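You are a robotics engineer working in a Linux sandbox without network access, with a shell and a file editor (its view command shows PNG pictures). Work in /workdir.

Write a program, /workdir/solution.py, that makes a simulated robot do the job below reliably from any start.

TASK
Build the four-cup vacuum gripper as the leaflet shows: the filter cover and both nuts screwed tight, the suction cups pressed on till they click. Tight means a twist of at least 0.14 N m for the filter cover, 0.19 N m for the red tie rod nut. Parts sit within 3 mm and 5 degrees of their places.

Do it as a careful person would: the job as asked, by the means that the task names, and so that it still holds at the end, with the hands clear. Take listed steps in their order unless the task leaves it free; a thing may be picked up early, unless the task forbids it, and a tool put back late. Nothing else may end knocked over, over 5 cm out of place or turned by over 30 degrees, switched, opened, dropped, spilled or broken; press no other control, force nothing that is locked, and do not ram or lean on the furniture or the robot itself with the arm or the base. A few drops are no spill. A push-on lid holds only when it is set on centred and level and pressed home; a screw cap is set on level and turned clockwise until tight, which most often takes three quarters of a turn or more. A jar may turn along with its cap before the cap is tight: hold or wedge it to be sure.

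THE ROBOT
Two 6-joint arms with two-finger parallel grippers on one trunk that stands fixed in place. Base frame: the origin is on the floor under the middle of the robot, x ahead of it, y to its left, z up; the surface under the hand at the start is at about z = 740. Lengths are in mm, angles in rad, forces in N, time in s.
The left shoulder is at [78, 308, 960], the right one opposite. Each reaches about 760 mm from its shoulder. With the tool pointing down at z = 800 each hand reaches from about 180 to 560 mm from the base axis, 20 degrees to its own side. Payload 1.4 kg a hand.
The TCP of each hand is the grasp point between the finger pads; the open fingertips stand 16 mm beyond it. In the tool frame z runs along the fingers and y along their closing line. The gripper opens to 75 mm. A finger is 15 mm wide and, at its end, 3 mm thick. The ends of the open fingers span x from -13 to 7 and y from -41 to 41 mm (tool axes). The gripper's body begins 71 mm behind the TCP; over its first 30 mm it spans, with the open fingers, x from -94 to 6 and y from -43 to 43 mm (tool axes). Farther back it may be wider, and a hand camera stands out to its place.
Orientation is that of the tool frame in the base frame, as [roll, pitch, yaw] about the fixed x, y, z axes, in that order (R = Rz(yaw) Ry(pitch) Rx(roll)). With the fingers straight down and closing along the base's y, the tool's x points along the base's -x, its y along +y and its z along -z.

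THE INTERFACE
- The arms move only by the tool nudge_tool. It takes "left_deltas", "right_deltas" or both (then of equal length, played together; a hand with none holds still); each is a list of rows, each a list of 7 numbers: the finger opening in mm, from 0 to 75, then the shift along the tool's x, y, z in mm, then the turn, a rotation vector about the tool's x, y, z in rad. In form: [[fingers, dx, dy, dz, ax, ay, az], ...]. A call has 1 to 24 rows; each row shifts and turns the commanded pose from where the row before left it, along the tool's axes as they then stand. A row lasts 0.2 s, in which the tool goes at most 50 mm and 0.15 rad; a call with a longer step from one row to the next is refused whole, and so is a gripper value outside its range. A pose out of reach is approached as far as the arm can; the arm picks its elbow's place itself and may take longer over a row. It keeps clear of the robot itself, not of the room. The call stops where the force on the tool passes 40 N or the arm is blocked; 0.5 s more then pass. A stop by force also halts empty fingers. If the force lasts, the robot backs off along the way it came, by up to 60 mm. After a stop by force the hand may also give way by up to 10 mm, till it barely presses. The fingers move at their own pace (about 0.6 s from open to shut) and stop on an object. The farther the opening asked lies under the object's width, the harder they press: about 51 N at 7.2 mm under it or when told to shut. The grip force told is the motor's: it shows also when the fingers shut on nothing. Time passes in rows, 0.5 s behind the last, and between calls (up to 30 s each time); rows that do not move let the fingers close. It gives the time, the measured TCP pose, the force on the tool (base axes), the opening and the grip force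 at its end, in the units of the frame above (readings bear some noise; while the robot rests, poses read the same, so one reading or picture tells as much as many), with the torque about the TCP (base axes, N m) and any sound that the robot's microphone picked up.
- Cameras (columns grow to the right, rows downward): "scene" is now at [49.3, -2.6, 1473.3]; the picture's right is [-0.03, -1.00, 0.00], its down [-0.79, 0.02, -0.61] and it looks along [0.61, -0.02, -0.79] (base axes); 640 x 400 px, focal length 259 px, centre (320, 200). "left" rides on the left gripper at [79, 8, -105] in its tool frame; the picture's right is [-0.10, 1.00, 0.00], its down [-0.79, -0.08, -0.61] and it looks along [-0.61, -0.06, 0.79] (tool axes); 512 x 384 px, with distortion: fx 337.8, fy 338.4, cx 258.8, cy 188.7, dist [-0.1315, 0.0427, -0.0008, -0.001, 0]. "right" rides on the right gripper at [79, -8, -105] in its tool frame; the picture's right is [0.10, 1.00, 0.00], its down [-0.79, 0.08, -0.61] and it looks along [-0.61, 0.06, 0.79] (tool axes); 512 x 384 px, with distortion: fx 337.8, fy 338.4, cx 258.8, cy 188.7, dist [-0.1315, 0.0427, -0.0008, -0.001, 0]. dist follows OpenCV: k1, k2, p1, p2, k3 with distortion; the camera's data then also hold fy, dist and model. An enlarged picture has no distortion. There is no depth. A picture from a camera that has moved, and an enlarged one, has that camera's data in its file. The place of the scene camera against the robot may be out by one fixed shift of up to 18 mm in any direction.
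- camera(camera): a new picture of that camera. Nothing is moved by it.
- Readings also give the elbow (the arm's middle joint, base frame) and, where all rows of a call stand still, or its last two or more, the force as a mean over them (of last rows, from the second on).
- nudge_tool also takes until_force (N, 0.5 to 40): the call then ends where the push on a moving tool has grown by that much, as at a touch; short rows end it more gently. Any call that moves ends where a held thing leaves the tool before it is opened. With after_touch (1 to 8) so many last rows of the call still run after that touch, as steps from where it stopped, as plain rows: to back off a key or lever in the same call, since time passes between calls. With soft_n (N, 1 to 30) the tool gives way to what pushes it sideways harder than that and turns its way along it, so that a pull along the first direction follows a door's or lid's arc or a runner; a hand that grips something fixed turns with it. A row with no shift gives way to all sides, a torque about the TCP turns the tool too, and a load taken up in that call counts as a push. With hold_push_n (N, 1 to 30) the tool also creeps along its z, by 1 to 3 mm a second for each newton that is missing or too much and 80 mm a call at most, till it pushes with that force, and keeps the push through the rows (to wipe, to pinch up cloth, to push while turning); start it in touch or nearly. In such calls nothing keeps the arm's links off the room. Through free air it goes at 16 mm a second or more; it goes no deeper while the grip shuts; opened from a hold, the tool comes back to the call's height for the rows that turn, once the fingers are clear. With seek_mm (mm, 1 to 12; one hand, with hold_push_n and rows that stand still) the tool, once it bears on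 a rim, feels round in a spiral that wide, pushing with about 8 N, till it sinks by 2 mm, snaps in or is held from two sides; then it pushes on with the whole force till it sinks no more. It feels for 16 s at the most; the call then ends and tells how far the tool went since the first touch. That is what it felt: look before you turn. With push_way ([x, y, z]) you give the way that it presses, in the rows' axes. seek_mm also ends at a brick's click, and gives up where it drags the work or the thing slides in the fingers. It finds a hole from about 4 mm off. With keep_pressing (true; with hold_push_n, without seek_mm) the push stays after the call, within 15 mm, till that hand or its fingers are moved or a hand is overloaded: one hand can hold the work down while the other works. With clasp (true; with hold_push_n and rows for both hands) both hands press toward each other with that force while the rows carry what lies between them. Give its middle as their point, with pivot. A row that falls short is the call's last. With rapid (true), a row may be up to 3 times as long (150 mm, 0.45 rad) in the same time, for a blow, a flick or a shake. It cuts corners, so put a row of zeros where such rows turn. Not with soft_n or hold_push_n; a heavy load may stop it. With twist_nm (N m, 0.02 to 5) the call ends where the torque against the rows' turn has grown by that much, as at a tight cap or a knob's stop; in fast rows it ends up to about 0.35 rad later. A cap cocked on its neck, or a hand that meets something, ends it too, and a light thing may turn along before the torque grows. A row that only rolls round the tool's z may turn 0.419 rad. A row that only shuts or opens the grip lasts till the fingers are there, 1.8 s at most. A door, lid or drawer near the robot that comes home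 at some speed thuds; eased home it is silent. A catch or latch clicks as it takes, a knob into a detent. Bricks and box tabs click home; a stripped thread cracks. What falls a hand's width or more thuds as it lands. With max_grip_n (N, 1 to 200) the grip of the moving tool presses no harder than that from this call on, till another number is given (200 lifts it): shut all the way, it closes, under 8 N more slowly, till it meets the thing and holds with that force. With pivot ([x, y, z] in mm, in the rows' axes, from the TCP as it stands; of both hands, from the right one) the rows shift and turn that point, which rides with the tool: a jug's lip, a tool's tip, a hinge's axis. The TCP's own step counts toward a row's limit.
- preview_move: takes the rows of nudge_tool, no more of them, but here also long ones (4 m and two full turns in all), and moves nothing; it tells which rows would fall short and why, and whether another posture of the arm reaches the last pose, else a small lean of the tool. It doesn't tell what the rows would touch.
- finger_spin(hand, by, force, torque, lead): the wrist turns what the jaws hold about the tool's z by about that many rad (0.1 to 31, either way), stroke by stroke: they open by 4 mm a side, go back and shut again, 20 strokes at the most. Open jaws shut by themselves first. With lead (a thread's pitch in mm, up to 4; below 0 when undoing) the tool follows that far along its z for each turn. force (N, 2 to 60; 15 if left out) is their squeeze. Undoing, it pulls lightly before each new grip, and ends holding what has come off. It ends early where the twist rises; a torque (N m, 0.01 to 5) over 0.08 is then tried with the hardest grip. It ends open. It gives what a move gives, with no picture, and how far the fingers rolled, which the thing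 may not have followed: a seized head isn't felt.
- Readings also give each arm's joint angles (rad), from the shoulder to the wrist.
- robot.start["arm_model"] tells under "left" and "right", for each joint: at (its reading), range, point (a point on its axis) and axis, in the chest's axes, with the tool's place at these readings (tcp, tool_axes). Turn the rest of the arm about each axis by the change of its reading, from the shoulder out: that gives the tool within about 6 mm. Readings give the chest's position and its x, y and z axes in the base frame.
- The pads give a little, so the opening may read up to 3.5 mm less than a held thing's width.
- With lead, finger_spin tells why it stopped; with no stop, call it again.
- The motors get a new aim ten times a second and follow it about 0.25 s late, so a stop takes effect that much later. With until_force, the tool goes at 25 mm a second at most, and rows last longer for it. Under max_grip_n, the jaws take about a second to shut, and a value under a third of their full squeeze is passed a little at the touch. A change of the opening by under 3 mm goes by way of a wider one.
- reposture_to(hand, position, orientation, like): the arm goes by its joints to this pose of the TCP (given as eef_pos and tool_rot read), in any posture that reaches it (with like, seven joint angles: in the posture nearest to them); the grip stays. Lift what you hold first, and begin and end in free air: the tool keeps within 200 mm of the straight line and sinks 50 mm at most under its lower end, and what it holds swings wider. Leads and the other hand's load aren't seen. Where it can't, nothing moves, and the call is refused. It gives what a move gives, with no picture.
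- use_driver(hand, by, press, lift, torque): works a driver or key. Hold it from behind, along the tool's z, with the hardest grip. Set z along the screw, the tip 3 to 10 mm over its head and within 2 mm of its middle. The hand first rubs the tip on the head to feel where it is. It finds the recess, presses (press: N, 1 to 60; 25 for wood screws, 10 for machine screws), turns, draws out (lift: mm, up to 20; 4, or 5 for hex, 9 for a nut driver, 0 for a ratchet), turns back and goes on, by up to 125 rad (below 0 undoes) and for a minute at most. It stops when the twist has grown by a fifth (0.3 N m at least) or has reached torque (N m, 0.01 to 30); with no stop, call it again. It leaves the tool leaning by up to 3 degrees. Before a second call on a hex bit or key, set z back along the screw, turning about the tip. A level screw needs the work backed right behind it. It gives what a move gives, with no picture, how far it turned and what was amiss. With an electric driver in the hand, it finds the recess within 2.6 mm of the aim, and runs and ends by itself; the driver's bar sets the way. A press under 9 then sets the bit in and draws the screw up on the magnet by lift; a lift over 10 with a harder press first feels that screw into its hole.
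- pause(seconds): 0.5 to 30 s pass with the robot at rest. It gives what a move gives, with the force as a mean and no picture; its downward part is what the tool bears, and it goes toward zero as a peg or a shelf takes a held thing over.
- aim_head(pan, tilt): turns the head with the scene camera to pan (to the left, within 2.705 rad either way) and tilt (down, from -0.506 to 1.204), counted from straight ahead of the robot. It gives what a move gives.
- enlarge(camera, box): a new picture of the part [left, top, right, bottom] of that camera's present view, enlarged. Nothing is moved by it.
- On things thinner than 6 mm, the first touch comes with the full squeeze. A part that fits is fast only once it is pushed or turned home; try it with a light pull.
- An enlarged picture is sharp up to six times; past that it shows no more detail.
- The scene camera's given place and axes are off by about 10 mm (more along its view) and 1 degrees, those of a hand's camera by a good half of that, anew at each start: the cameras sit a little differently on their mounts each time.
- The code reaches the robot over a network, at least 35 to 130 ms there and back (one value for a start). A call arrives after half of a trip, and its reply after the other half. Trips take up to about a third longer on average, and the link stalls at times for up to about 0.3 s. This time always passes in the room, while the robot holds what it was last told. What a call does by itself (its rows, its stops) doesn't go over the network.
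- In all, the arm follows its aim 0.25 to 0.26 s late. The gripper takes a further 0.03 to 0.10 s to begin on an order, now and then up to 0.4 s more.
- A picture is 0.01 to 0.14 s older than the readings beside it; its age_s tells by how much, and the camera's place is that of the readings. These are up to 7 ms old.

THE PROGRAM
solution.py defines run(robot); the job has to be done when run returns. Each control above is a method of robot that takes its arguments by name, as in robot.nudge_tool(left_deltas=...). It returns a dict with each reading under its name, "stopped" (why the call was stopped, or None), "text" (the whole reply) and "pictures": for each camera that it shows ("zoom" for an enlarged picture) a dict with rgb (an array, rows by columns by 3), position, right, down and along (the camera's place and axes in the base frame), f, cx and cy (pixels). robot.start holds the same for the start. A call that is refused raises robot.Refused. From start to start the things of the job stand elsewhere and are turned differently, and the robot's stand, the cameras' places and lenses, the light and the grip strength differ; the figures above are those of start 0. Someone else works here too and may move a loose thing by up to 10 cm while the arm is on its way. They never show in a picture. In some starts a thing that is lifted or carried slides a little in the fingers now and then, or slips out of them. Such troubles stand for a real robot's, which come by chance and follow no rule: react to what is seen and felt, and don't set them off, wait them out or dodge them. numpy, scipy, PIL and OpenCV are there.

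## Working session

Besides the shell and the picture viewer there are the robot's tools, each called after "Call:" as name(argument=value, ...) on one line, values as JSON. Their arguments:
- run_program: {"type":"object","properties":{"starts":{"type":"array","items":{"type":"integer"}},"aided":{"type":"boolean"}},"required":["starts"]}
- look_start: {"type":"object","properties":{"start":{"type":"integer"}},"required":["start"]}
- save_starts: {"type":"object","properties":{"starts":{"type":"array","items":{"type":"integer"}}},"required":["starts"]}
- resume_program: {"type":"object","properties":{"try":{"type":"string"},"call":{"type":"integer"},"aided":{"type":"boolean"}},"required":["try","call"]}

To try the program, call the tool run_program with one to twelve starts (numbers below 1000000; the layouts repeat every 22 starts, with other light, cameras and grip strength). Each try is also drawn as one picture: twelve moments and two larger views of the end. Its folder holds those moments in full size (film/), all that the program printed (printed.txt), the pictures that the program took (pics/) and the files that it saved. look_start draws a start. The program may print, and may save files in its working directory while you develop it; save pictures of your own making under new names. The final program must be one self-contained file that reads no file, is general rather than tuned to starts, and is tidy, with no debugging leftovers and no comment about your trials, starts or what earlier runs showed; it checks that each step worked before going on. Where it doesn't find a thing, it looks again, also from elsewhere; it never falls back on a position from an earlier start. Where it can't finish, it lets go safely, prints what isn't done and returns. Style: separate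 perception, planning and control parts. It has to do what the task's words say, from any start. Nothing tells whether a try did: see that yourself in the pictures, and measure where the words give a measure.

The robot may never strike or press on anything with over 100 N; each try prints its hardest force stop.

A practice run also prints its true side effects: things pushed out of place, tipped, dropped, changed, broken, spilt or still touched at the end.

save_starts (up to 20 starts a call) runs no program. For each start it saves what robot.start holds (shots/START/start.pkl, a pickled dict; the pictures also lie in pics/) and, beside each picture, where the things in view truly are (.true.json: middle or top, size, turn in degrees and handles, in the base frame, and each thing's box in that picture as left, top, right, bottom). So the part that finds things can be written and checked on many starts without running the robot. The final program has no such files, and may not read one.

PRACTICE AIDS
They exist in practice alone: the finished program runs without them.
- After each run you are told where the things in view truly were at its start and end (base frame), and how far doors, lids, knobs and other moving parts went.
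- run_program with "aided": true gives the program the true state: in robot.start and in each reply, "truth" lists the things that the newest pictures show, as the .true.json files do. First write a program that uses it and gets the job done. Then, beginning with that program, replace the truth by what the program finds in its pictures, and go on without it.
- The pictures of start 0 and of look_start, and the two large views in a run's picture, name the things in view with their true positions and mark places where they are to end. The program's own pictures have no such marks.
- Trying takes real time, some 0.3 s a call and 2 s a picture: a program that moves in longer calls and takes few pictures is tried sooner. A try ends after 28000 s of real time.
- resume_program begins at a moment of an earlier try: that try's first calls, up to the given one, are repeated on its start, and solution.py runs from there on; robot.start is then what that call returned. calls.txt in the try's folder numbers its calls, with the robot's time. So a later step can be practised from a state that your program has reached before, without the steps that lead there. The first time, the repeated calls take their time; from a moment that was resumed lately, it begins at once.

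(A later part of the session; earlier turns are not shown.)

```bash
cd /workdir && cat src/e_find.py
```

```text
# ======================================================================================
# Perception: finding things by their colours and outlines
# ======================================================================================

# Colours are log(red / green) and log(blue / green), counted from the colour of the table.
GROUND_COLOUR = {NOTHING: (0, 0), GREEN: (-0.085, -0.085), BEIGE: (0.125, -0.07)}
GREY_COLOUR = vec(0.075, 0.085)
HUES = {BRASS: (0.28, -0.96), RED: (1, 0.03), TEAL: (-1, 0.08), BLUE: (-0.7, 0.7)}
GREYS = (METAL, MIRROR, WIRE, WHITE)
EDGE_WORTH = 3.0
BORDER = 50
UPRIGHT_BONUS = 1.15


def ramp(value, low, high):
    return np.clip((value - low) / (high - low), 0, 1)


def pixel_grid(low, high):
    return np.stack(np.meshgrid(np.arange(low[0], high[0]), np.arange(low[1], high[1])), axis=-1).astype(float)


def window(image, low, high):
    """A rectangle cut from an image, filled with zeros where it lies outside."""
    cut = np.zeros((high[1] - low[1], high[0] - low[0]), np.float32)
    (u0, v0), (u1, v1) = np.maximum(low, 0), np.minimum(high, image.shape[::-1])
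    if u1 > u0 and v1 > v0:
        cut[v0 - low[1]:v1 - low[1], u0 - low[0]:u1 - low[0]] = image[v0:v1, u0:u1]
    return cut


def chroma(rgb):
    level = np.log(rgb + 6)
    return level[..., ::2] - level[..., 1:2]


def silhouette(view, bodies):
    """The materials that some bodies show in a view, and the first and last pixel of their box."""
    corners = view.project(np.concatenate([pose(shape.box_corners) for shape, pose in bodies]))
    low = np.clip(np.floor(corners.min(0)) - 1, -BORDER, view.size + BORDER - 2).astype(int)
    high = np.clip(np.ceil(corners.max(0)) + 2, low + 2, view.size + BORDER).astype(int)
    rays = view.rays(pixel_grid(low, high))
    return cast_all(bodies, view.pose.p, rays.reshape(-1, 3))[1].reshape(rays.shape[:2]), low, high


class Evidence:
    """For each material, how much each pixel of a view speaks for a yet unknown thing made of it.
    It is reckoned on a picture with so many times fewer pixels each way as `factor` says."""

    def __init__(self, view, factor, known=(), table=None):
        self.fine, self.view, self.maps = view, view.reduced(factor), {}
        self.known = np.zeros(self.view.rgb.shape[:2], int)
        self.open = self.view.rgb.max(-1) > 0
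        if table:
            self.open &= table.holds(self.view.on_level(pixel_grid((0, 0), self.view.size.astype(int)), TABLE_Z), 1)
        for body in known:
            self.paint(body)
        self.hidden = np.zeros(self.open.shape, bool)
        for body in self.view.occluders():
            self.hidden |= self.shown(body) > 0
        self.open &= ~self.hidden
        ground = np.zeros(self.known.shape + (2,), np.float32)
        for material, colour in GROUND_COLOUR.items():
            ground[self.known == material] = colour
        colour, bright = chroma(self.view.rgb), np.log(self.view.rgb[..., 1] + 6)
        bare = self.open & ~self.view.glare & (self.known <= BEIGE) & (np.linalg.norm(colour - ground, axis=-1) < 0.05)
        if bare.sum() > 200:
            colour -= np.median((colour - ground)[bare], axis=0)
        self.bright = bright - (np.median(bright[bare]) if bare.sum() > 200 else np.percentile(bright, 75))
        self.likeness = self.likenesses(colour, ground, self.roughness(factor))
        self.edges = self.edge_field(colour) * ~self.hidden[..., None]

    def roughness(self, factor):
        """How much a surface is striped at the scale of a spring's coils."""
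        grey = np.log(self.fine.reduced(max(1, factor // 2)).rgb[..., 1] + 6)
        ripple = np.clip(600 * np.abs(grey - cv2.GaussianBlur(grey, (0, 0), 1.3)), 0, 255).astype(np.uint8)
        ripple = cv2.resize(cv2.medianBlur(ripple, 11), self.known.shape[::-1], interpolation=cv2.INTER_AREA)
        return ramp(ripple / 600, 0.04, 0.11)

    def likenesses(self, colour, ground, rough):
        strength = np.linalg.norm(colour, axis=-1) + 1e-6
        like = {m: ramp(strength, 0.2, 0.45) * ramp(colour @ hue / strength, 0.8, 0.92) for m, hue in HUES.items()}
        toward, pale = GREY_COLOUR - ground, strength < 0.25
        grey = ((colour - ground) * toward).sum(-1) / (toward ** 2).sum(-1) * pale * ramp(colour[..., 1], -0.07, -0.03)
        grey = np.where(self.view.glare, 0.4, grey)
        like[BLACK] = ramp(-self.bright, 0.7, 1.1) * (strength < 0.3)
        like[METAL] = like[WHITE] = like[PAPER] = ramp(grey, 0.15, 0.55) * (1 - like[BLACK]) * (1 - 0.6 * rough)
        like[MIRROR] = ramp(grey, 0.12, 0.45) * ~self.view.glare
        like[WIRE] = pale * np.maximum(rough * ramp(cv2.blur(grey, (3, 3)), -0.15, 0.15), 0.25 * like[MIRROR])
        for material in (GREEN, BEIGE):
            like[material] = ramp(np.linalg.norm(colour - GROUND_COLOUR[material], axis=-1), 0.07, 0.04)
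        like[BEIGE] = np.maximum(like[BEIGE], 0.5 * self.view.glare)
        return like

    def edge_field(self, colour):
        """Edge strength times the cosine and the sine of twice the direction across the edge."""
        layers = np.dstack([self.bright, 1.5 * np.clip(colour, -0.3, 0.3)]).astype(np.float32)
        gx, gy = cv2.Sobel(layers, -1, 1, 0) / 4, cv2.Sobel(layers, -1, 0, 1) / 4
        field = np.dstack([(gx * gx - gy * gy).sum(-1), 2 * (gx * gy).sum(-1)])
        return field / (np.linalg.norm(field, axis=-1, keepdims=True) + 0.12 ** 2)

    def shown(self, body):
        material, low, _ = silhouette(self.view, [body])
        return window(material, -low, self.view.size.astype(int) - low).astype(int)

    def paint(self, body):
        """Enters a body as known."""
        material = self.shown(body)
        self.known = np.where((material > BEIGE) | (self.known == NOTHING), material, self.known)
        self.open &= material != PAPER
        self.maps = {}

    def near(self, materials):
        return cv2.dilate(np.isin(self.known, materials).astype(np.uint8), np.ones((3, 3))) > 0

    def of(self, material):
        if material not in self.maps:
            taken = self.near(range(METAL, PAPER + 1))
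            if material in ('cos', 'sin'):
                worth = self.edges[..., int(material == 'sin')] * np.where(taken, 0.3, 1.0)
            else:
                like = self.likeness[material] * ~self.near(GREYS + (HOLE, BLACK) if material in GREYS else [material])
                doubt = {MIRROR: 0.05, WHITE: 0.6, PAPER: 0.3}.get(material, 1.0)
                worth = (like - (1 - like) * np.where(taken, 0.15, 1.0) * doubt) * self.open
            self.maps[material] = worth.astype(np.float32)
        return self.maps[material]

    def blobs(self, materials, least):
        """The middle pixels of the patches of `least` mm2 or more that nothing known explains, largest first."""
        mask = np.any([self.of(material) > 0.2 for material in materials], axis=0).astype(np.uint8)
        _, _, stats, middles = cv2.connectedComponentsWithStats(cv2.morphologyEx(mask, cv2.MORPH_CLOSE, np.ones((3, 3))))
        found = [(stat[cv2.CC_STAT_AREA] / self.view.scale(self.view.on_level(middle, TABLE_Z + 20)) ** 2, tuple(middle))
                 for stat, middle in zip(stats[1:], middles[1:]) if stat[cv2.CC_STAT_AREA] > 3]
        return [vec(*middle) for area, middle in sorted(found, reverse=True) if area > least]

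    def slide(self, bodies, steps, scale, others=()):
        """Slides the image of some bodies by up to so many pixels: the best worth (mm2), its share of
        the greatest possible worth, and the shift that has it."""
        material, low, high = silhouette(self.view, bodies)
        layers = {m: (material == m).astype(np.float32) for m in np.unique(material) if m not in (NOTHING, HOLE)}
        outline = Outline(self.view, bodies, others, 1.5, 2 - BORDER)
        if not layers or not len(outline):
            return 0.0, 0.0, np.zeros(2)
        shown = window(~self.hidden, low, high)
        greatest = sum((layer * shown).sum() for layer in layers.values()) + len(outline) * 1.5 * EDGE_WORTH * scale
        u, v = np.clip(np.round(outline.pixels).astype(int) - low, 0, high - low - 1).T
        nx, ny = outline.normals.T
        for name, value in (('cos', nx * nx - ny * ny), ('sin', 2 * nx * ny)):
            layers[name] = np.zeros(material.shape, np.float32)
            np.add.at(layers[name], (v, u), value * 1.5 * EDGE_WORTH * scale)
        worth = sum(cv2.matchTemplate(window(self.of(m), low - steps, high + steps), layer, cv2.TM_CCORR)
                    for m, layer in layers.items())
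        _, best, _, where = cv2.minMaxLoc(worth)
        return best / scale ** 2, best / greatest, vec(*where) - steps

    def match(self, shape, pose, reach):
        """As slide, for one body that moves on its level by up to `reach` mm; gives its pose last."""
        middle = pose(shape.middle)
        scale = self.view.scale(middle)
        worth, share, shift = self.slide([(shape, pose)], math.ceil(reach * scale), scale)
        return worth, share, centred_on(self.view, self.view.project(middle) + shift, shape, pose)


class Thing:
    """A thing of some kind at a pose in the base frame."""

    def __init__(self, kind, pose, shape=None):
        self.kind, self.pose, self.shape = kind, pose, shape or kind.shape

    def at(self, pose):
        return Thing(self.kind, pose, self.shape)

    @property
    def body(self):
        return self.shape, self.pose

    @property
    def middle(self):
        return self.pose(self.shape.middle)

    @property
    def lying(self):
        return abs(self.pose.axis[2]) < 0.7

    @property
    def inverted(self):
        return self.pose.axis[2] <= -0.7


def bodies_of(things):
    return [thing.body for thing in things]


def resting_prior(thing, height_error):
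    """How far a thing that rests on something may be from a first guess of its pose."""
    if not thing.kind.round:
        return pose_prior((8, 8, height_error), (0.01 * height_error, 0.006 * height_error, 0.1), rot_z(thing.pose.yaw))
    if thing.lying:
        return pose_prior((5, 5, height_error + 0.5), (0.02, 0.08, 0.25), rot_z(azimuth(thing.pose.axis)))
    return pose_prior((5, 5, height_error), (0.01, 0.01, 0.1))


def ground_level(spots, boards):
    on_board = [np.all(np.abs(board.pose.inv()(spots)[..., :2]) < BOARD_SIZE / 2, axis=-1) for board in boards]
    return TABLE_Z + BOARD_TOP * np.any(on_board, axis=0)


def box_surface(low, high, spacing):
    axes = [np.linspace(a, b, math.ceil((b - a) / spacing) + 1) for a, b in zip(low, high)]
    points = np.array(list(itertools.product(*axes)))
    return points[np.any((points == low) | (points == high), axis=1)]


@functools.lru_cache(maxsize=None)
def footprint(kind):
    """Points under a thing that stands upright, in its own frame."""
    low, high = kind.shape.box_corners[[0, -1]]
    points = box_surface(low, (*high[:2], low[2]), 4)
    return points[np.isfinite(kind.shape.cast(1e4 * UP, (points * 0.98 - 1e4 * UP) / 1e4)[0])]


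def laid_down(bar, boards):
    """A bar as it comes to rest at its place: on a board, on the table, or slanting from one to the other."""
    flat = Pose(rot_z(bar.pose.yaw), bar.pose.p)
    ground = flat(footprint(bar.kind))
    ground[:, 2] = ground_level(ground, boards)
    planes = ConvexHull(np.r_[ground, [flat.p - 100 * UP]]).equations
    planes = planes[planes[:, 2] > 0.95]
    rises = -(planes[:, :3] @ flat.p + planes[:, 3]) / planes[:, 2]
    return bar.at(Pose(turn_onto(UP, planes[rises.argmin(), :3]) @ flat.R, flat.p + rises.min() * UP))


def resting_poses(kind, spot):
    poses = [kind.upright(spot)] + ([] if kind.reversible else [kind.inverted(spot)])
    return poses + [kind.lying(spot, k * math.pi / 8) for k in range(8 if kind.reversible else 16)]


def centred_on(view, pixel, shape, pose):
    middle = pose(shape.middle)
    return pose.shifted(view.on_level(pixel, middle[2]) - middle)


class Sighting:
    """A guess at a thing after it has been fitted to a view, and how well it explains that view."""

    def __init__(self, thing, evidence, others, height_error, reaches=(4, 3, 2, 2)):
        view = evidence.fine
        self.fit = fit_edges([view], [thing.body], others, reaches, resting_prior(thing, height_error))
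        self.thing = thing.at(self.fit.motion * thing.pose)
        worth, self.share, _ = evidence.match(*self.thing.body, 0)
        length = self.fit.count * OUTLINE_STEP / view.scale(thing.middle)
        self.worth = worth + 2 * EDGE_WORTH * length * (self.fit.support - 0.45)
        self.worth *= 1.0 if self.thing.lying or self.thing.inverted else UPRIGHT_BONUS


def explain_blob(evidence, pixel, kinds, known, boards, height_error):
    """The best sighting of a round part, of any of the kinds and in any resting pose, near a pixel."""
    level = ground_level(evidence.view.on_level(pixel, TABLE_Z + 20), boards)
    sightings = []
    for kind in kinds:
        tries = [evidence.match(kind.shape, centred_on(evidence.view, pixel, kind.shape, pose), 22)
                 for pose in resting_poses(kind, level * UP)]
        tries = sorted(tries[:2], key=lambda t: -t[0]) + sorted(tries[2:], key=lambda t: -t[0])[:2]
        for worth, _, pose in tries:
            if worth < 0.6 * max(t[0] for t in tries):
                continue
            seen = evidence.view.project(pose(kind.shape.middle))
            for ground in (TABLE_Z, TABLE_Z + BOARD_TOP):
                thing = Thing(kind, centred_on(evidence.view, seen, kind.shape, pose.shifted((ground - level) * UP)))
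                if ground_level(thing.middle, boards) == ground:
                    sightings.append(Sighting(thing, evidence, known, height_error))
    return max(sightings, key=lambda s: s.worth, default=None)


def find_round_parts(evidence, kinds, known, boards, height_error):
    """Explains the coloured and the grey patches of a view one by one; the sightings, best first."""
    found, known = [], list(known)
    for materials in ((TEAL,), (RED,), (BRASS,), GREYS):
        suspects = [kind for kind in kinds if kind.material in materials]
        tried = []
        while suspects and len(tried) < 24:
            fresh = [pixel for pixel in evidence.blobs(materials, 50) if all(norm(pixel - t) > 3 for t in tried)]
            if not fresh:
                break
            tried.append(fresh[0])
            best = explain_blob(evidence, fresh[0], suspects, known, boards, height_error)
            if best and best.share > 0.22 and best.worth > 300:
                found.append(best)
                known.append(best.thing.body)
                evidence.paint(best.thing.body)
    return sorted(found, key=lambda s: -s.worth)


def best_match(evidence, thing, guesses, reach):
    """The best matching pose of a large thing within so many mm of any of the guesses, or None."""
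    pose = max([(0.0, 0.0, None)] + [evidence.match(thing.shape, guess, reach) for guess in guesses], key=lambda t: t[0])[2]
    if pose is None:
        return None
    tries = [evidence.match(thing.shape, Pose(rot_z(turn * RAD) @ pose.R, pose.p), 12) for turn in (-3, -1.5, 0, 1.5, 3)]
    return thing.at(max(tries, key=lambda t: t[0])[2])


def find_large(evidence, thing, yaws, seeds=2):
    """A board, a bar or the flange, sought at the largest patches of its material."""
    return best_match(evidence, thing, [centred_on(evidence.view, pixel, thing.shape, Pose(rot_z(yaw), thing.pose.p))
                                        for pixel in evidence.blobs([thing.kind.material], 300)[:seeds] for yaw in yaws], 70)


def sight_bar(evidence, guess, others, boards, height_error):
    """The sighting of a bar from a rough guess at its pose."""
    bar = Sighting(guess, evidence, others, 6, (16, 12, 8, 6, 4, 3)).thing
    for _ in range(2):
        seen = evidence.view.project(bar.middle)
        sighting = Sighting(bar.at(centred_on(evidence.view, seen, *laid_down(bar, boards).body)), evidence, others, height_error)
        bar = sighting.thing
    return sighting


def refined(view, thing, others=()):
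    """A large thing that stands flat on the table, fitted to a view."""
    prior = pose_prior((20, 20, 0.1), (1e-3, 1e-3, 0.1))
    return thing.at(fit_edges([view], [thing.body], others, (12, 8, 6, 4, 3, 2, 2), prior, thing.pose.p).motion * thing.pose)


def level_camera(view, things):
    """The camera pose at which the given things lie flat on the table. Their poses are refined too."""
    fits = [fit_edges([view], [thing.body], bodies_of(t for t in things if t is not thing), (12, 10, 8, 6, 4, 3, 2, 2))
            for thing in things]
    seen = [(fit.motion * thing.pose, np.linalg.cholesky(fit.information + 1e-6 * np.eye(6)).T, thing)
            for fit, thing in zip(fits, things)]
    pivot = np.mean([thing.pose.p for thing in things], axis=0)

    def motion(x):
        return Pose(None, pivot).nudged(vec(0, 0, x[0], x[1], x[2], 0)) * Pose(None, -pivot)

    def flat(x, k):
        return Pose(rot_z(x[5 + 3 * k]), (x[3 + 3 * k], x[4 + 3 * k], TABLE_Z))

    def misfit(x):
        middles = [Pose(None, thing.shape.middle) for thing in things]
        return np.concatenate([x[:3] / (30, 0.03, 0.03)] + [
            root @ (motion(x) * pose * middles[k]).twist_to(flat(x, k) * middles[k]) for k, (pose, root, _) in enumerate(seen)])

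    x = least_squares(misfit, np.r_[0, 0, 0, [v for pose, _, _ in seen for v in (*pose.p[:2], pose.yaw)]],
                      x_scale='jac', loss='soft_l1').x
    for k, thing in enumerate(things):
        thing.pose = flat(x, k)
    return motion(x) * view.pose


def straight_border(points):
    """Slope and offset of the line x = slope * y + offset that most of the (x, y) points lie on."""
    ends = points[np.linspace(0, len(points) - 1, 14).astype(int)]
    lines = [np.polyfit((a[1], b[1]), (a[0], b[0]), 1) for a, b in itertools.combinations(ends, 2) if abs(a[1] - b[1]) > 40]
    close = max((np.abs(np.polyval(line, points[:, 1]) - points[:, 0]) < 4 for line in lines), key=np.sum)
    return np.polyfit(points[close, 1], points[close, 0], 1)


class Table:
    """The table top: a frame in the middle of its front edge with x pointing across it, and its half length."""

    DEPTH = 560.0

    def __init__(self, view):
        x, y = np.meshgrid(np.arange(150.0, 900, 2), np.arange(-900.0, 900, 2), indexing='ij')
        ground = np.dstack([x, y, np.full(x.shape, TABLE_Z)])
        pixels = view.project(ground)
        rgb = view.sample(cv2.GaussianBlur(view.rgb, (0, 0), 1.5), pixels)
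        seen = view.holds(pixels, 4) & (rgb[..., 1] > 0)
        lit = rgb[..., 1] > 0.45 * np.median(rgb[seen][:, 1])
        colour = chroma(rgb)
        top = seen & lit & ((colour.sum(-1) < 0.07) & (np.abs(colour).max(-1) < 0.16))
        _, labels, stats, _ = cv2.connectedComponentsWithStats(
            cv2.morphologyEx(top.astype(np.uint8), cv2.MORPH_OPEN, np.ones((5, 5))))
        top = labels == 1 + stats[1:, cv2.CC_STAT_AREA].argmax()
        columns = np.flatnonzero(top.any(0) & (np.abs(y[0]) < 520))
        slope, offset = straight_border(ground[top.argmax(0)[columns], columns][:, :2])
        frame = Pose(rot_z(-math.atan(slope)), (offset, 0, TABLE_Z))
        right, left = np.percentile(frame.inv()(ground[top])[:, 1], (0.15, 99.85))
        self.frame, self.half = frame * Pose(None, (0, (left + right) / 2, 0)), (left - right) / 2

    def holds(self, points, margin=0.0):
        local = self.frame.inv()(points)
        return (local[..., 0] > margin) & (local[..., 0] < self.DEPTH) & (np.abs(local[..., 1]) < self.half - margin)
```

```bash
cd /workdir && cat src/h_plan.py
```

```text
# ======================================================================================
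# Planning: room for the hand, grips, transfers and routes
# ======================================================================================

PAD = vec(-1, 0, 9.5)
MARGINS = (2, 4, 7, 11, 16)
TIP, SHANK, BODY = range(3)
HEADROOM = vec(1.5, 3, 4)
SPARE_OPENING, ROOM_COST = (7, 11, 17), (0.6, 0.2, 0.0)
LEANS = np.arange(-42, 73, 6) * RAD
DIRECTIONS = np.arange(24) * 15 * RAD
SLANT_STEP = 3 * RAD
TRAVEL_FLOOR, NO_LOAD = TABLE_Z + 68, np.zeros((0, 3))
HAND_BOXES = [((-96, -46, -101), (8, 46, -54)), ((-74, -30, -235), (-14, 30, -101)),
              ((-14, -12, -124), (80, 12, -112)), ((73, -22, -132), (103, 22, -102))]


@functools.lru_cache(maxsize=64)
def hand_cloud(opening):
    """Points on the hand in the tool frame, and for each whether it belongs to a TIP, a SHANK or the BODY."""
    fingers = []
    for side in (-1, 1):
        sections = np.array(finger_sections(opening, side)[:3])
        for a, b, count, across in ((*sections[:2], 7, 4), (*sections[1:], 5, 7)):
            for near_inner, near_outer, far_outer, far_inner in np.linspace(a, b, count):
                fingers += [np.linspace(near_inner, far_inner, across), np.linspace(near_outer, far_outer, across)]
    fingers = np.concatenate(fingers)
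    body = np.concatenate([box_surface(low, high, 14) for low, high in HAND_BOXES])
    return np.r_[fingers, body], np.r_[np.where(fingers[:, 2] > -1, TIP, SHANK), np.full(len(body), BODY)]


def motor_cloud(hand, R, p, q):
    """For a stack of tool poses, points on the underside of the motor that stands out from the wrist."""
    swing, pitch = -SIDE[hand] * q[:, 0], q[:, 1:4].sum(1) - math.pi
    along = np.c_[np.cos(swing) * np.cos(pitch), np.sin(swing) * np.cos(pitch), -np.sin(pitch)]
    middles = (R @ (-TOOL_OFFSET, 0, -TOOL_LENGTH) + p)[:, None] + vec(40, 75)[:, None] * along[:, None]
    shell = np.array([(0, 0, -34)] + [27 * heading(a) - 22 * UP for a in DIRECTIONS[::4]])
    return (middles[:, :, None] + shell).reshape(len(q), -1, 3)


class Relief:
    """The height of all that stands around, as seen from above, widened by each of the margins."""

    LOW, CELLS = vec(100, -800), (800, 1700)

    def __init__(self, things, pieces=()):
        pieces = list(pieces) + [thing.pose(piece) for thing in things for piece in thing.shape.pieces]
        self.layers = np.zeros((len(MARGINS), *self.CELLS), np.int16)
        for piece in sorted(pieces, key=lambda corners: corners[:, 2].max()):
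            hull = cv2.convexHull(np.round(16 * (piece[:, :2] - self.LOW)[:, ::-1]).astype(np.int32))
            height = round(10 * (piece[:, 2].max() - TABLE_Z))
            for layer, margin in zip(self.layers, MARGINS):
                cv2.fillConvexPoly(layer, hull, height, shift=4)
                cv2.polylines(layer, [hull], True, height, 2 * margin - 1, shift=4)

    def above(self, points, layer):
        """How high points are over what stands under them."""
        cells = np.clip(points[..., :2] - self.LOW + 0.5, 0, np.subtract(self.CELLS, 1)).astype(int)
        return points[..., 2] - TABLE_Z - self.layers[layer, cells[..., 0], cells[..., 1]] / 10

    def clearance(self, hand, R, p, q, opening, room):
        """For a stack of tool poses, by how much the hand could sink with margins to spare; room is 0, 1 or 2."""
        points, level = hand_cloud(round(opening))
        hand_gap = self.above(points @ R.transpose(0, 2, 1) + p[:, None], level + room) - HEADROOM[level]
        return np.minimum(hand_gap.min(1), self.above(motor_cloud(hand, R, p, q), -1).min(1) - HEADROOM[BODY])


@functools.lru_cache(maxsize=None)
def own_relief(kind):
    thing = Thing(kind, Pose(None, (500, 0, TABLE_Z)))
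    return thing.pose, Relief([thing])


def clears_itself(thing, R, p):
    """For a stack of tool poses, whether the body of the hand stays off the long thing that it holds."""
    pose, relief = own_relief(thing.kind)
    points, level = hand_cloud(0)
    return relief.above((pose * thing.pose.inv())(points[level == BODY] @ R.transpose(0, 2, 1) + p[:, None]), 1).min(1) > 1


class Grip:
    """A tool pose at which a hand can take or leave a resting thing. Grips of the same channel whose slants
    are equal hold the thing in the same way; the slant is the angle between the fingers and its axis."""

    def __init__(self, thing, hand, channel, pose, opening, cost):
        self.thing, self.hand, self.channel, self.pose, self.opening, self.cost = thing, hand, channel, pose, opening, cost
        self.slant = slant_of(pose.R.T @ thing.pose.axis)


def slant_of(axis_in_tool):
    return math.atan2(-axis_in_tool[0], -axis_in_tool[2])


def grip_place(thing):
    """The height along a thing at which it is held, and its width there."""
    return thing.kind.low_grip if thing.inverted else thing.kind.grip


def holds_of(thing):
    """The ways to hold a resting thing with the tool upright: channel, point between the pads, direction, cost."""
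    point, yaw = grip_place(thing)[0] * UP, thing.pose.yaw
    if thing.kind is FLANGE:
        return [(k % 12, point, yaw + turn, 0.0) for k, turn in enumerate(DIRECTIONS)]
    if not thing.kind.round:
        return [(offset, point + (sense * offset, 0, 0), yaw + (1 - sense) * math.pi / 2, (offset / 30) ** 2)
                for offset in (-20, 0, 20) for sense in (1, -1)]
    if thing.lying:
        return [(0, point, azimuth(thing.pose.axis) + turn, 0.0) for turn in (0, math.pi)]
    return [(0, point, direction, 0.0) for direction in DIRECTIONS]


def other_way_round(thing):
    return thing.at(thing.pose * Pose(rot_y(math.pi), thing.kind.height * UP))


class Planner:
    """Answers questions of reach and room for the table as it stands."""

    def __init__(self, world, models, things):
        wall = world.table.frame(list(itertools.product((-400, 900), (-world.table.half - 5, -2000), (1000,))))
        trunk = np.array(list(itertools.product((0, 150), (-420, 420), (905,))))
        self.world, self.models, self.relief = world, models, Relief(things, [wall, trunk])

    def grips(self, thing, most_rise, lift=60.0, leans=LEANS):
        """All grips on a resting thing from which the hand can rise by `lift`. It may have to stay higher
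        than it should, by `most_rise` at the most."""
        tilt = np.eye(3) if thing.kind.round else turn_onto(UP, thing.pose.axis)
        holds, width = holds_of(thing), grip_place(thing)[1]
        leaning = np.array([tool_axes(0, lean) for lean in leans])
        R = np.concatenate([tilt @ rot_z(hold[2]) @ leaning for hold in holds])
        p = np.repeat(thing.pose([hold[1] for hold in holds]), len(leans), axis=0) - R @ PAD
        awkward = np.add.outer([hold[3] for hold in holds], 0.5 * np.square(leans)).ravel()
        found = []
        for hand, model in self.models.items():
            q = model.rough_joints(R, p)
            slack = np.minimum(joint_slack(q), joint_slack(model.rough_joints(R, p + lift * UP)))
            near = np.flatnonzero(slack > 0.06)
            if not thing.kind.round:
                near = near[clears_itself(thing, R[near], p[near])]
            if not len(near):
                continue
            rises = np.array([np.maximum(0, -self.relief.clearance(hand, R[near], p[near], q[near], width + spare, room))
                              for room, spare in enumerate(SPARE_OPENING)])
            costs = np.where(rises <= most_rise, np.array(ROOM_COST)[:, None] + 0.3 * rises / most_rise, np.inf)
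            for column, (k, room) in enumerate(zip(near, costs.argmin(0))):
                if np.isfinite(costs[room, column]):
                    cost = costs[room, column] + awkward[k] + 0.4 * ramp(slack[k], 0.35, 0.06)
                    found.append(Grip(thing, hand, (hand, holds[k // len(leans)][0]),
                                      Pose(R[k], p[k] + rises[room, column] * UP), width + SPARE_OPENING[room], cost))
        return found

    def turning_range(self, thing, hand):
        """The longest unbroken run of upright grips on a seated screw part, in clockwise order."""
        grips = {round(azimuth(-grip.pose.R[:, 0]) / DIRECTIONS[1]) % len(DIRECTIONS): grip
                 for grip in self.grips(thing, 2.0, 40.0, [0.0]) if grip.hand == hand}
        runs = [list(itertools.takewhile(bool, (grips.get((first - k) % len(DIRECTIONS)) for k in range(len(DIRECTIONS)))))
                for first in grips]
        return max(runs, key=len, default=[])

    def seating_grips(self, seated, depth=0.0):
        """The grips with which a part can be put in its place."""
        if seated.kind.torque:
            ranges = [self.turning_range(seated, hand) for hand in self.models]
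            grips = [run[0] for run in ranges if len(run) >= 4]
        else:
            grips = self.grips(seated, seated.kind.free_fall, depth + 45)
        for grip in grips:
            grip.cost += (grip.slant / (30 * RAD)) ** 2 * (seated.kind is not FLANGE)
        return grips

    def free_spots(self, radius):
        """Spots on the bare table, well apart and within easy reach, that have the most room around them."""
        x, y = np.mgrid[0:Relief.CELLS[0]:5, 0:Relief.CELLS[1]:5]
        ground = np.dstack([x + Relief.LOW[0], y + Relief.LOW[1], np.full(x.shape, TABLE_Z)])
        room = 5 * cv2.distanceTransform((self.relief.layers[0, ::5, ::5] == 0).astype(np.uint8), cv2.DIST_L2, 5)
        worth = np.where(self.world.table.holds(ground, radius + 25) & (room > radius + 8), np.minimum(room, 110), -np.inf)
        reach = {hand: np.linalg.norm((ground - shoulder(hand))[..., :2], axis=-1) for hand in SIDE}
        spots = []
        for hands in [list(SIDE)] * 3 + [[hand] for hand in SIDE] * 2:
            score = worth - sum(np.maximum(0, np.abs(reach[hand] - 350) - 80) for hand in hands)
            if np.isfinite(score.max()):
                spots.append(ground[np.unravel_index(score.argmax(), score.shape)])
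                worth[np.linalg.norm(ground - spots[-1], axis=-1) < 70] = -np.inf
        return spots

    def stopovers(self, kind):
        """The places and poses in which a part might be set down for a new grip."""
        if kind.round:
            return [Thing(kind, pose) for spot in self.free_spots(kind.height / 2 + 10)
                    for pose in [kind.upright(spot)] + [kind.lying(spot, yaw) for yaw in DIRECTIONS[::2]]]
        things = [Thing(kind, kind.upright(spot, yaw)) for spot in self.free_spots(25) for yaw in DIRECTIONS[:12]]
        return [thing for thing in things if self.has_room(thing)]

    def has_room(self, thing):
        """Whether a long thing would rest on the bare table with some room around it."""
        points = thing.pose(footprint(thing.kind))
        return self.world.table.holds(points, 8).all() and self.relief.above(points, 3).min() > -0.5

    def taking_grips(self, thing):
        ways = [thing, other_way_round(thing)] if thing.lying and thing.kind.reversible else [thing]
        return [grip for way in ways for grip in self.grips(way, thing.kind.grip_play)]

    def transfer(self, things, last_grips):
        """The first leg of the cheapest way to bring one of the things to one of the last grips, by way of
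        stopovers if need be: the thing, the grip that takes it and the grip that leaves it, or None."""
        takes = [(thing, grip) for thing in things for grip in self.taking_grips(thing)]
        goals = [(grip, grip.cost, 3 * RAD) for grip in last_grips]
        best = cheapest_leg(takes, goals)
        if takes and goals and (best is None or best[0] > 1.3):
            stops = [self.grips(stop, stop.kind.grip_play) for stop in self.stopovers(things[0].kind)]
            leaves = goals
            for _ in range(3):
                onward = onward_costs(leaves)
                rests = [min((grip.cost + onward(grip)[0] for grip in grips), default=math.inf) for grips in stops]
                leaves = goals + [(grip, grip.cost + rest + stopover_cost(grip.thing), tolerated_tilt(grip.thing))
                                  for grips, rest in zip(stops, rests) if rest < math.inf for grip in grips]
            best = cheapest_leg(takes, leaves)
        return best

    def ladder(self, hand, q):
        """Readings that lift the tool step by step, drawing it in where the arm would be too short."""
        model, rungs = self.models[hand], [q]
        pose = model.tool(q)
        inward = unit((shoulder(hand) - pose.p) * (1, 1, 0))
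        for lift in range(30, 271, 30):
            tries = [model.joints(pose.shifted(lift * UP + back * inward)) for back in range(0, max(1, lift - 50), 15)]
            rungs += [q for q in tries if joint_slack(q) > 0][:1]
        return rungs

    def is_clear(self, hand, start, end, opening, load, gap=12):
        """Whether the hand and the points of its load stay well clear on a straight line of the joints."""
        q = np.linspace(start, end, 2 + int(np.abs(end - start).max() / 0.04))
        poses = [self.models[hand].tool(each) for each in q]
        R, p = np.array([pose.R for pose in poses]), np.array([pose.p for pose in poses])
        points = np.r_[hand_cloud(round(opening))[0], load] @ R.transpose(0, 2, 1) + p[:, None]
        points = np.concatenate([points, motor_cloud(hand, R, p, q)], axis=1)
        return points[..., 2].min() > TRAVEL_FLOOR and self.relief.above(points, -1).min() > gap

    def route(self, hand, start, end, opening, load, detour=True):
        """Corners, as joint readings, of a way up from one place, across and down to another; or None."""
        def is_clear(a, b):
            return self.is_clear(hand, a, b, opening, load)

        up, down = self.ladder(hand, start), self.ladder(hand, end)
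        clear_up, clear_down = ([k for k, q in enumerate(rungs) if is_clear(q, q)] for rungs in (up, down))
        for i, j in sorted(itertools.product(clear_up, clear_down), key=sum):
            if is_clear(up[i], down[j]):
                return [up[1:i + 1], [down[j]], down[:j][::-1]]
        for reach, height in ((290, 100), (330, 20), (250, 190)) * detour:
            swing = -SIDE[hand] * (start[0] + end[0]) / 2
            via = self.models[hand].joints(Pose(tool_axes(swing, 0.3), shoulder(hand) + reach * heading(swing) + height * UP))
            legs = [self.route(hand, a, b, opening, load, False) for a, b in ((start, via), (via, end))]
            if None not in legs:
                return legs[0] + legs[1]
        return None


def stopover_cost(thing):
    return 1.0 + (0.5 if thing.lying else thing.kind.topple_cost)


def tolerated_tilt(thing):
    """How far from its resting pose a part may be tilted as it is let go."""
    return 27 * RAD if thing.lying else thing.kind.steadiness


def onward_costs(leaves):
    """From (grip, cost, tolerated tilt) of the ways to leave a part, a function that gives the cost of the
    best of them, and its grip, for a part that has been taken with some grip."""
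    table, turn = {}, round(2 * math.pi / SLANT_STEP)
    for grip, cost, tolerance in leaves:
        most = round(tolerance / SLANT_STEP)
        for off in range(-most, most + 1):
            key = grip.channel, (round(grip.slant / SLANT_STEP) + off) % turn
            total = cost + 0.6 * (off / max(most, 1)) ** 2
            if total < table.get(key, (math.inf,))[0]:
                table[key] = total, grip
    return lambda grip: table.get((grip.channel, round(grip.slant / SLANT_STEP) % turn), (math.inf, None))


def cheapest_leg(takes, leaves):
    onward = onward_costs(leaves)
    legs = [(grip.cost + onward(grip)[0], thing, grip, onward(grip)[1]) for thing, grip in takes if onward(grip)[1]]
    return min(legs, key=lambda leg: leg[0], default=None)


def building_sites(world, models):
    """Poses of the flange at which the arms can screw on it, best first, with the loose parts in the way of each."""
    fixed = Planner(world, models, world.boards + [world.leaflet])
    outlines = [np.concatenate([part.pose(piece) for piece in part.shape.pieces] if part.kind.round else
                               [part.pose(footprint(part.kind))]) for part in world.loose]
    sites = []
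    for x, y, yaw in itertools.product(range(300, 441, 10), range(-140, 141, 10), range(60, 121, 10)):
        flange = Thing(FLANGE, Pose(rot_z(yaw * RAD), (x, y, TABLE_Z)))
        reaches = [sorted(norm((flange.pose((along, 0, 0)) - shoulder(hand))[:2]) for hand in SIDE) for along in (-ROD_X, 0, ROD_X)]
        if max(reach[0] for reach in reaches) > 445 or not fixed.has_room(flange):
            continue
        gaps = []
        for outline in outlines:
            local = np.abs(flange.pose.inv()(outline)[:, :2])
            gaps.append(min(np.linalg.norm(np.maximum(local - (135, 24), 0), axis=1).min(), np.hypot(*local.T).min() - 45))
        cost = sum((1.5 + part.kind.topple_cost + 3 * (not part.kind.round)) if gap < 28 else 0.8 * ramp(gap, 80, 28)
                   for part, gap in zip(world.loose, gaps))
        cost += sum(ramp(near, 400, 445) + ramp(far, 440, 600) for near, far in reaches) + abs(yaw - 90) / 60
        sites.append((cost, flange, [part for part, gap in zip(world.loose, gaps) if gap < 28]))
    return sorted(sites, key=lambda site: site[0])


def viewpoints(planner, hand, landmarks, count):
    """Joint readings, as unlike each other as can be, at which the hand's camera looks at one of the landmarks."""
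    model, gaze, found = planner.models[hand], unit((-0.45, 0, 0.9)), []
    for landmark, direction, lean, distance in itertools.product(landmarks, DIRECTIONS, (-0.4, -0.1, 0.2, 0.5), (280, 340)):
        R = tool_axes(direction, lean)
        pose = Pose(R, landmark - R @ (distance * gaze + model.mount.p))
        q = model.joints(pose)
        if joint_slack(q) > 0.15 and pose.p[2] > TABLE_Z + 130 and planner.is_clear(hand, q, q, 75, NO_LOAD, 40):
            found.append(q)
    found = np.array(found).reshape(-1, 6)
    weighted, chosen = found * (2, 1, 1, 1, 1.5, 0.6), []
    apart = -np.linalg.norm(weighted - weighted.mean(0), axis=1)
    for k in range(min(count, len(found))):
        chosen.append(apart.argmax())
        apart = np.linalg.norm(weighted[:, None] - weighted[chosen], axis=2).min(1)
    return found[chosen]
```

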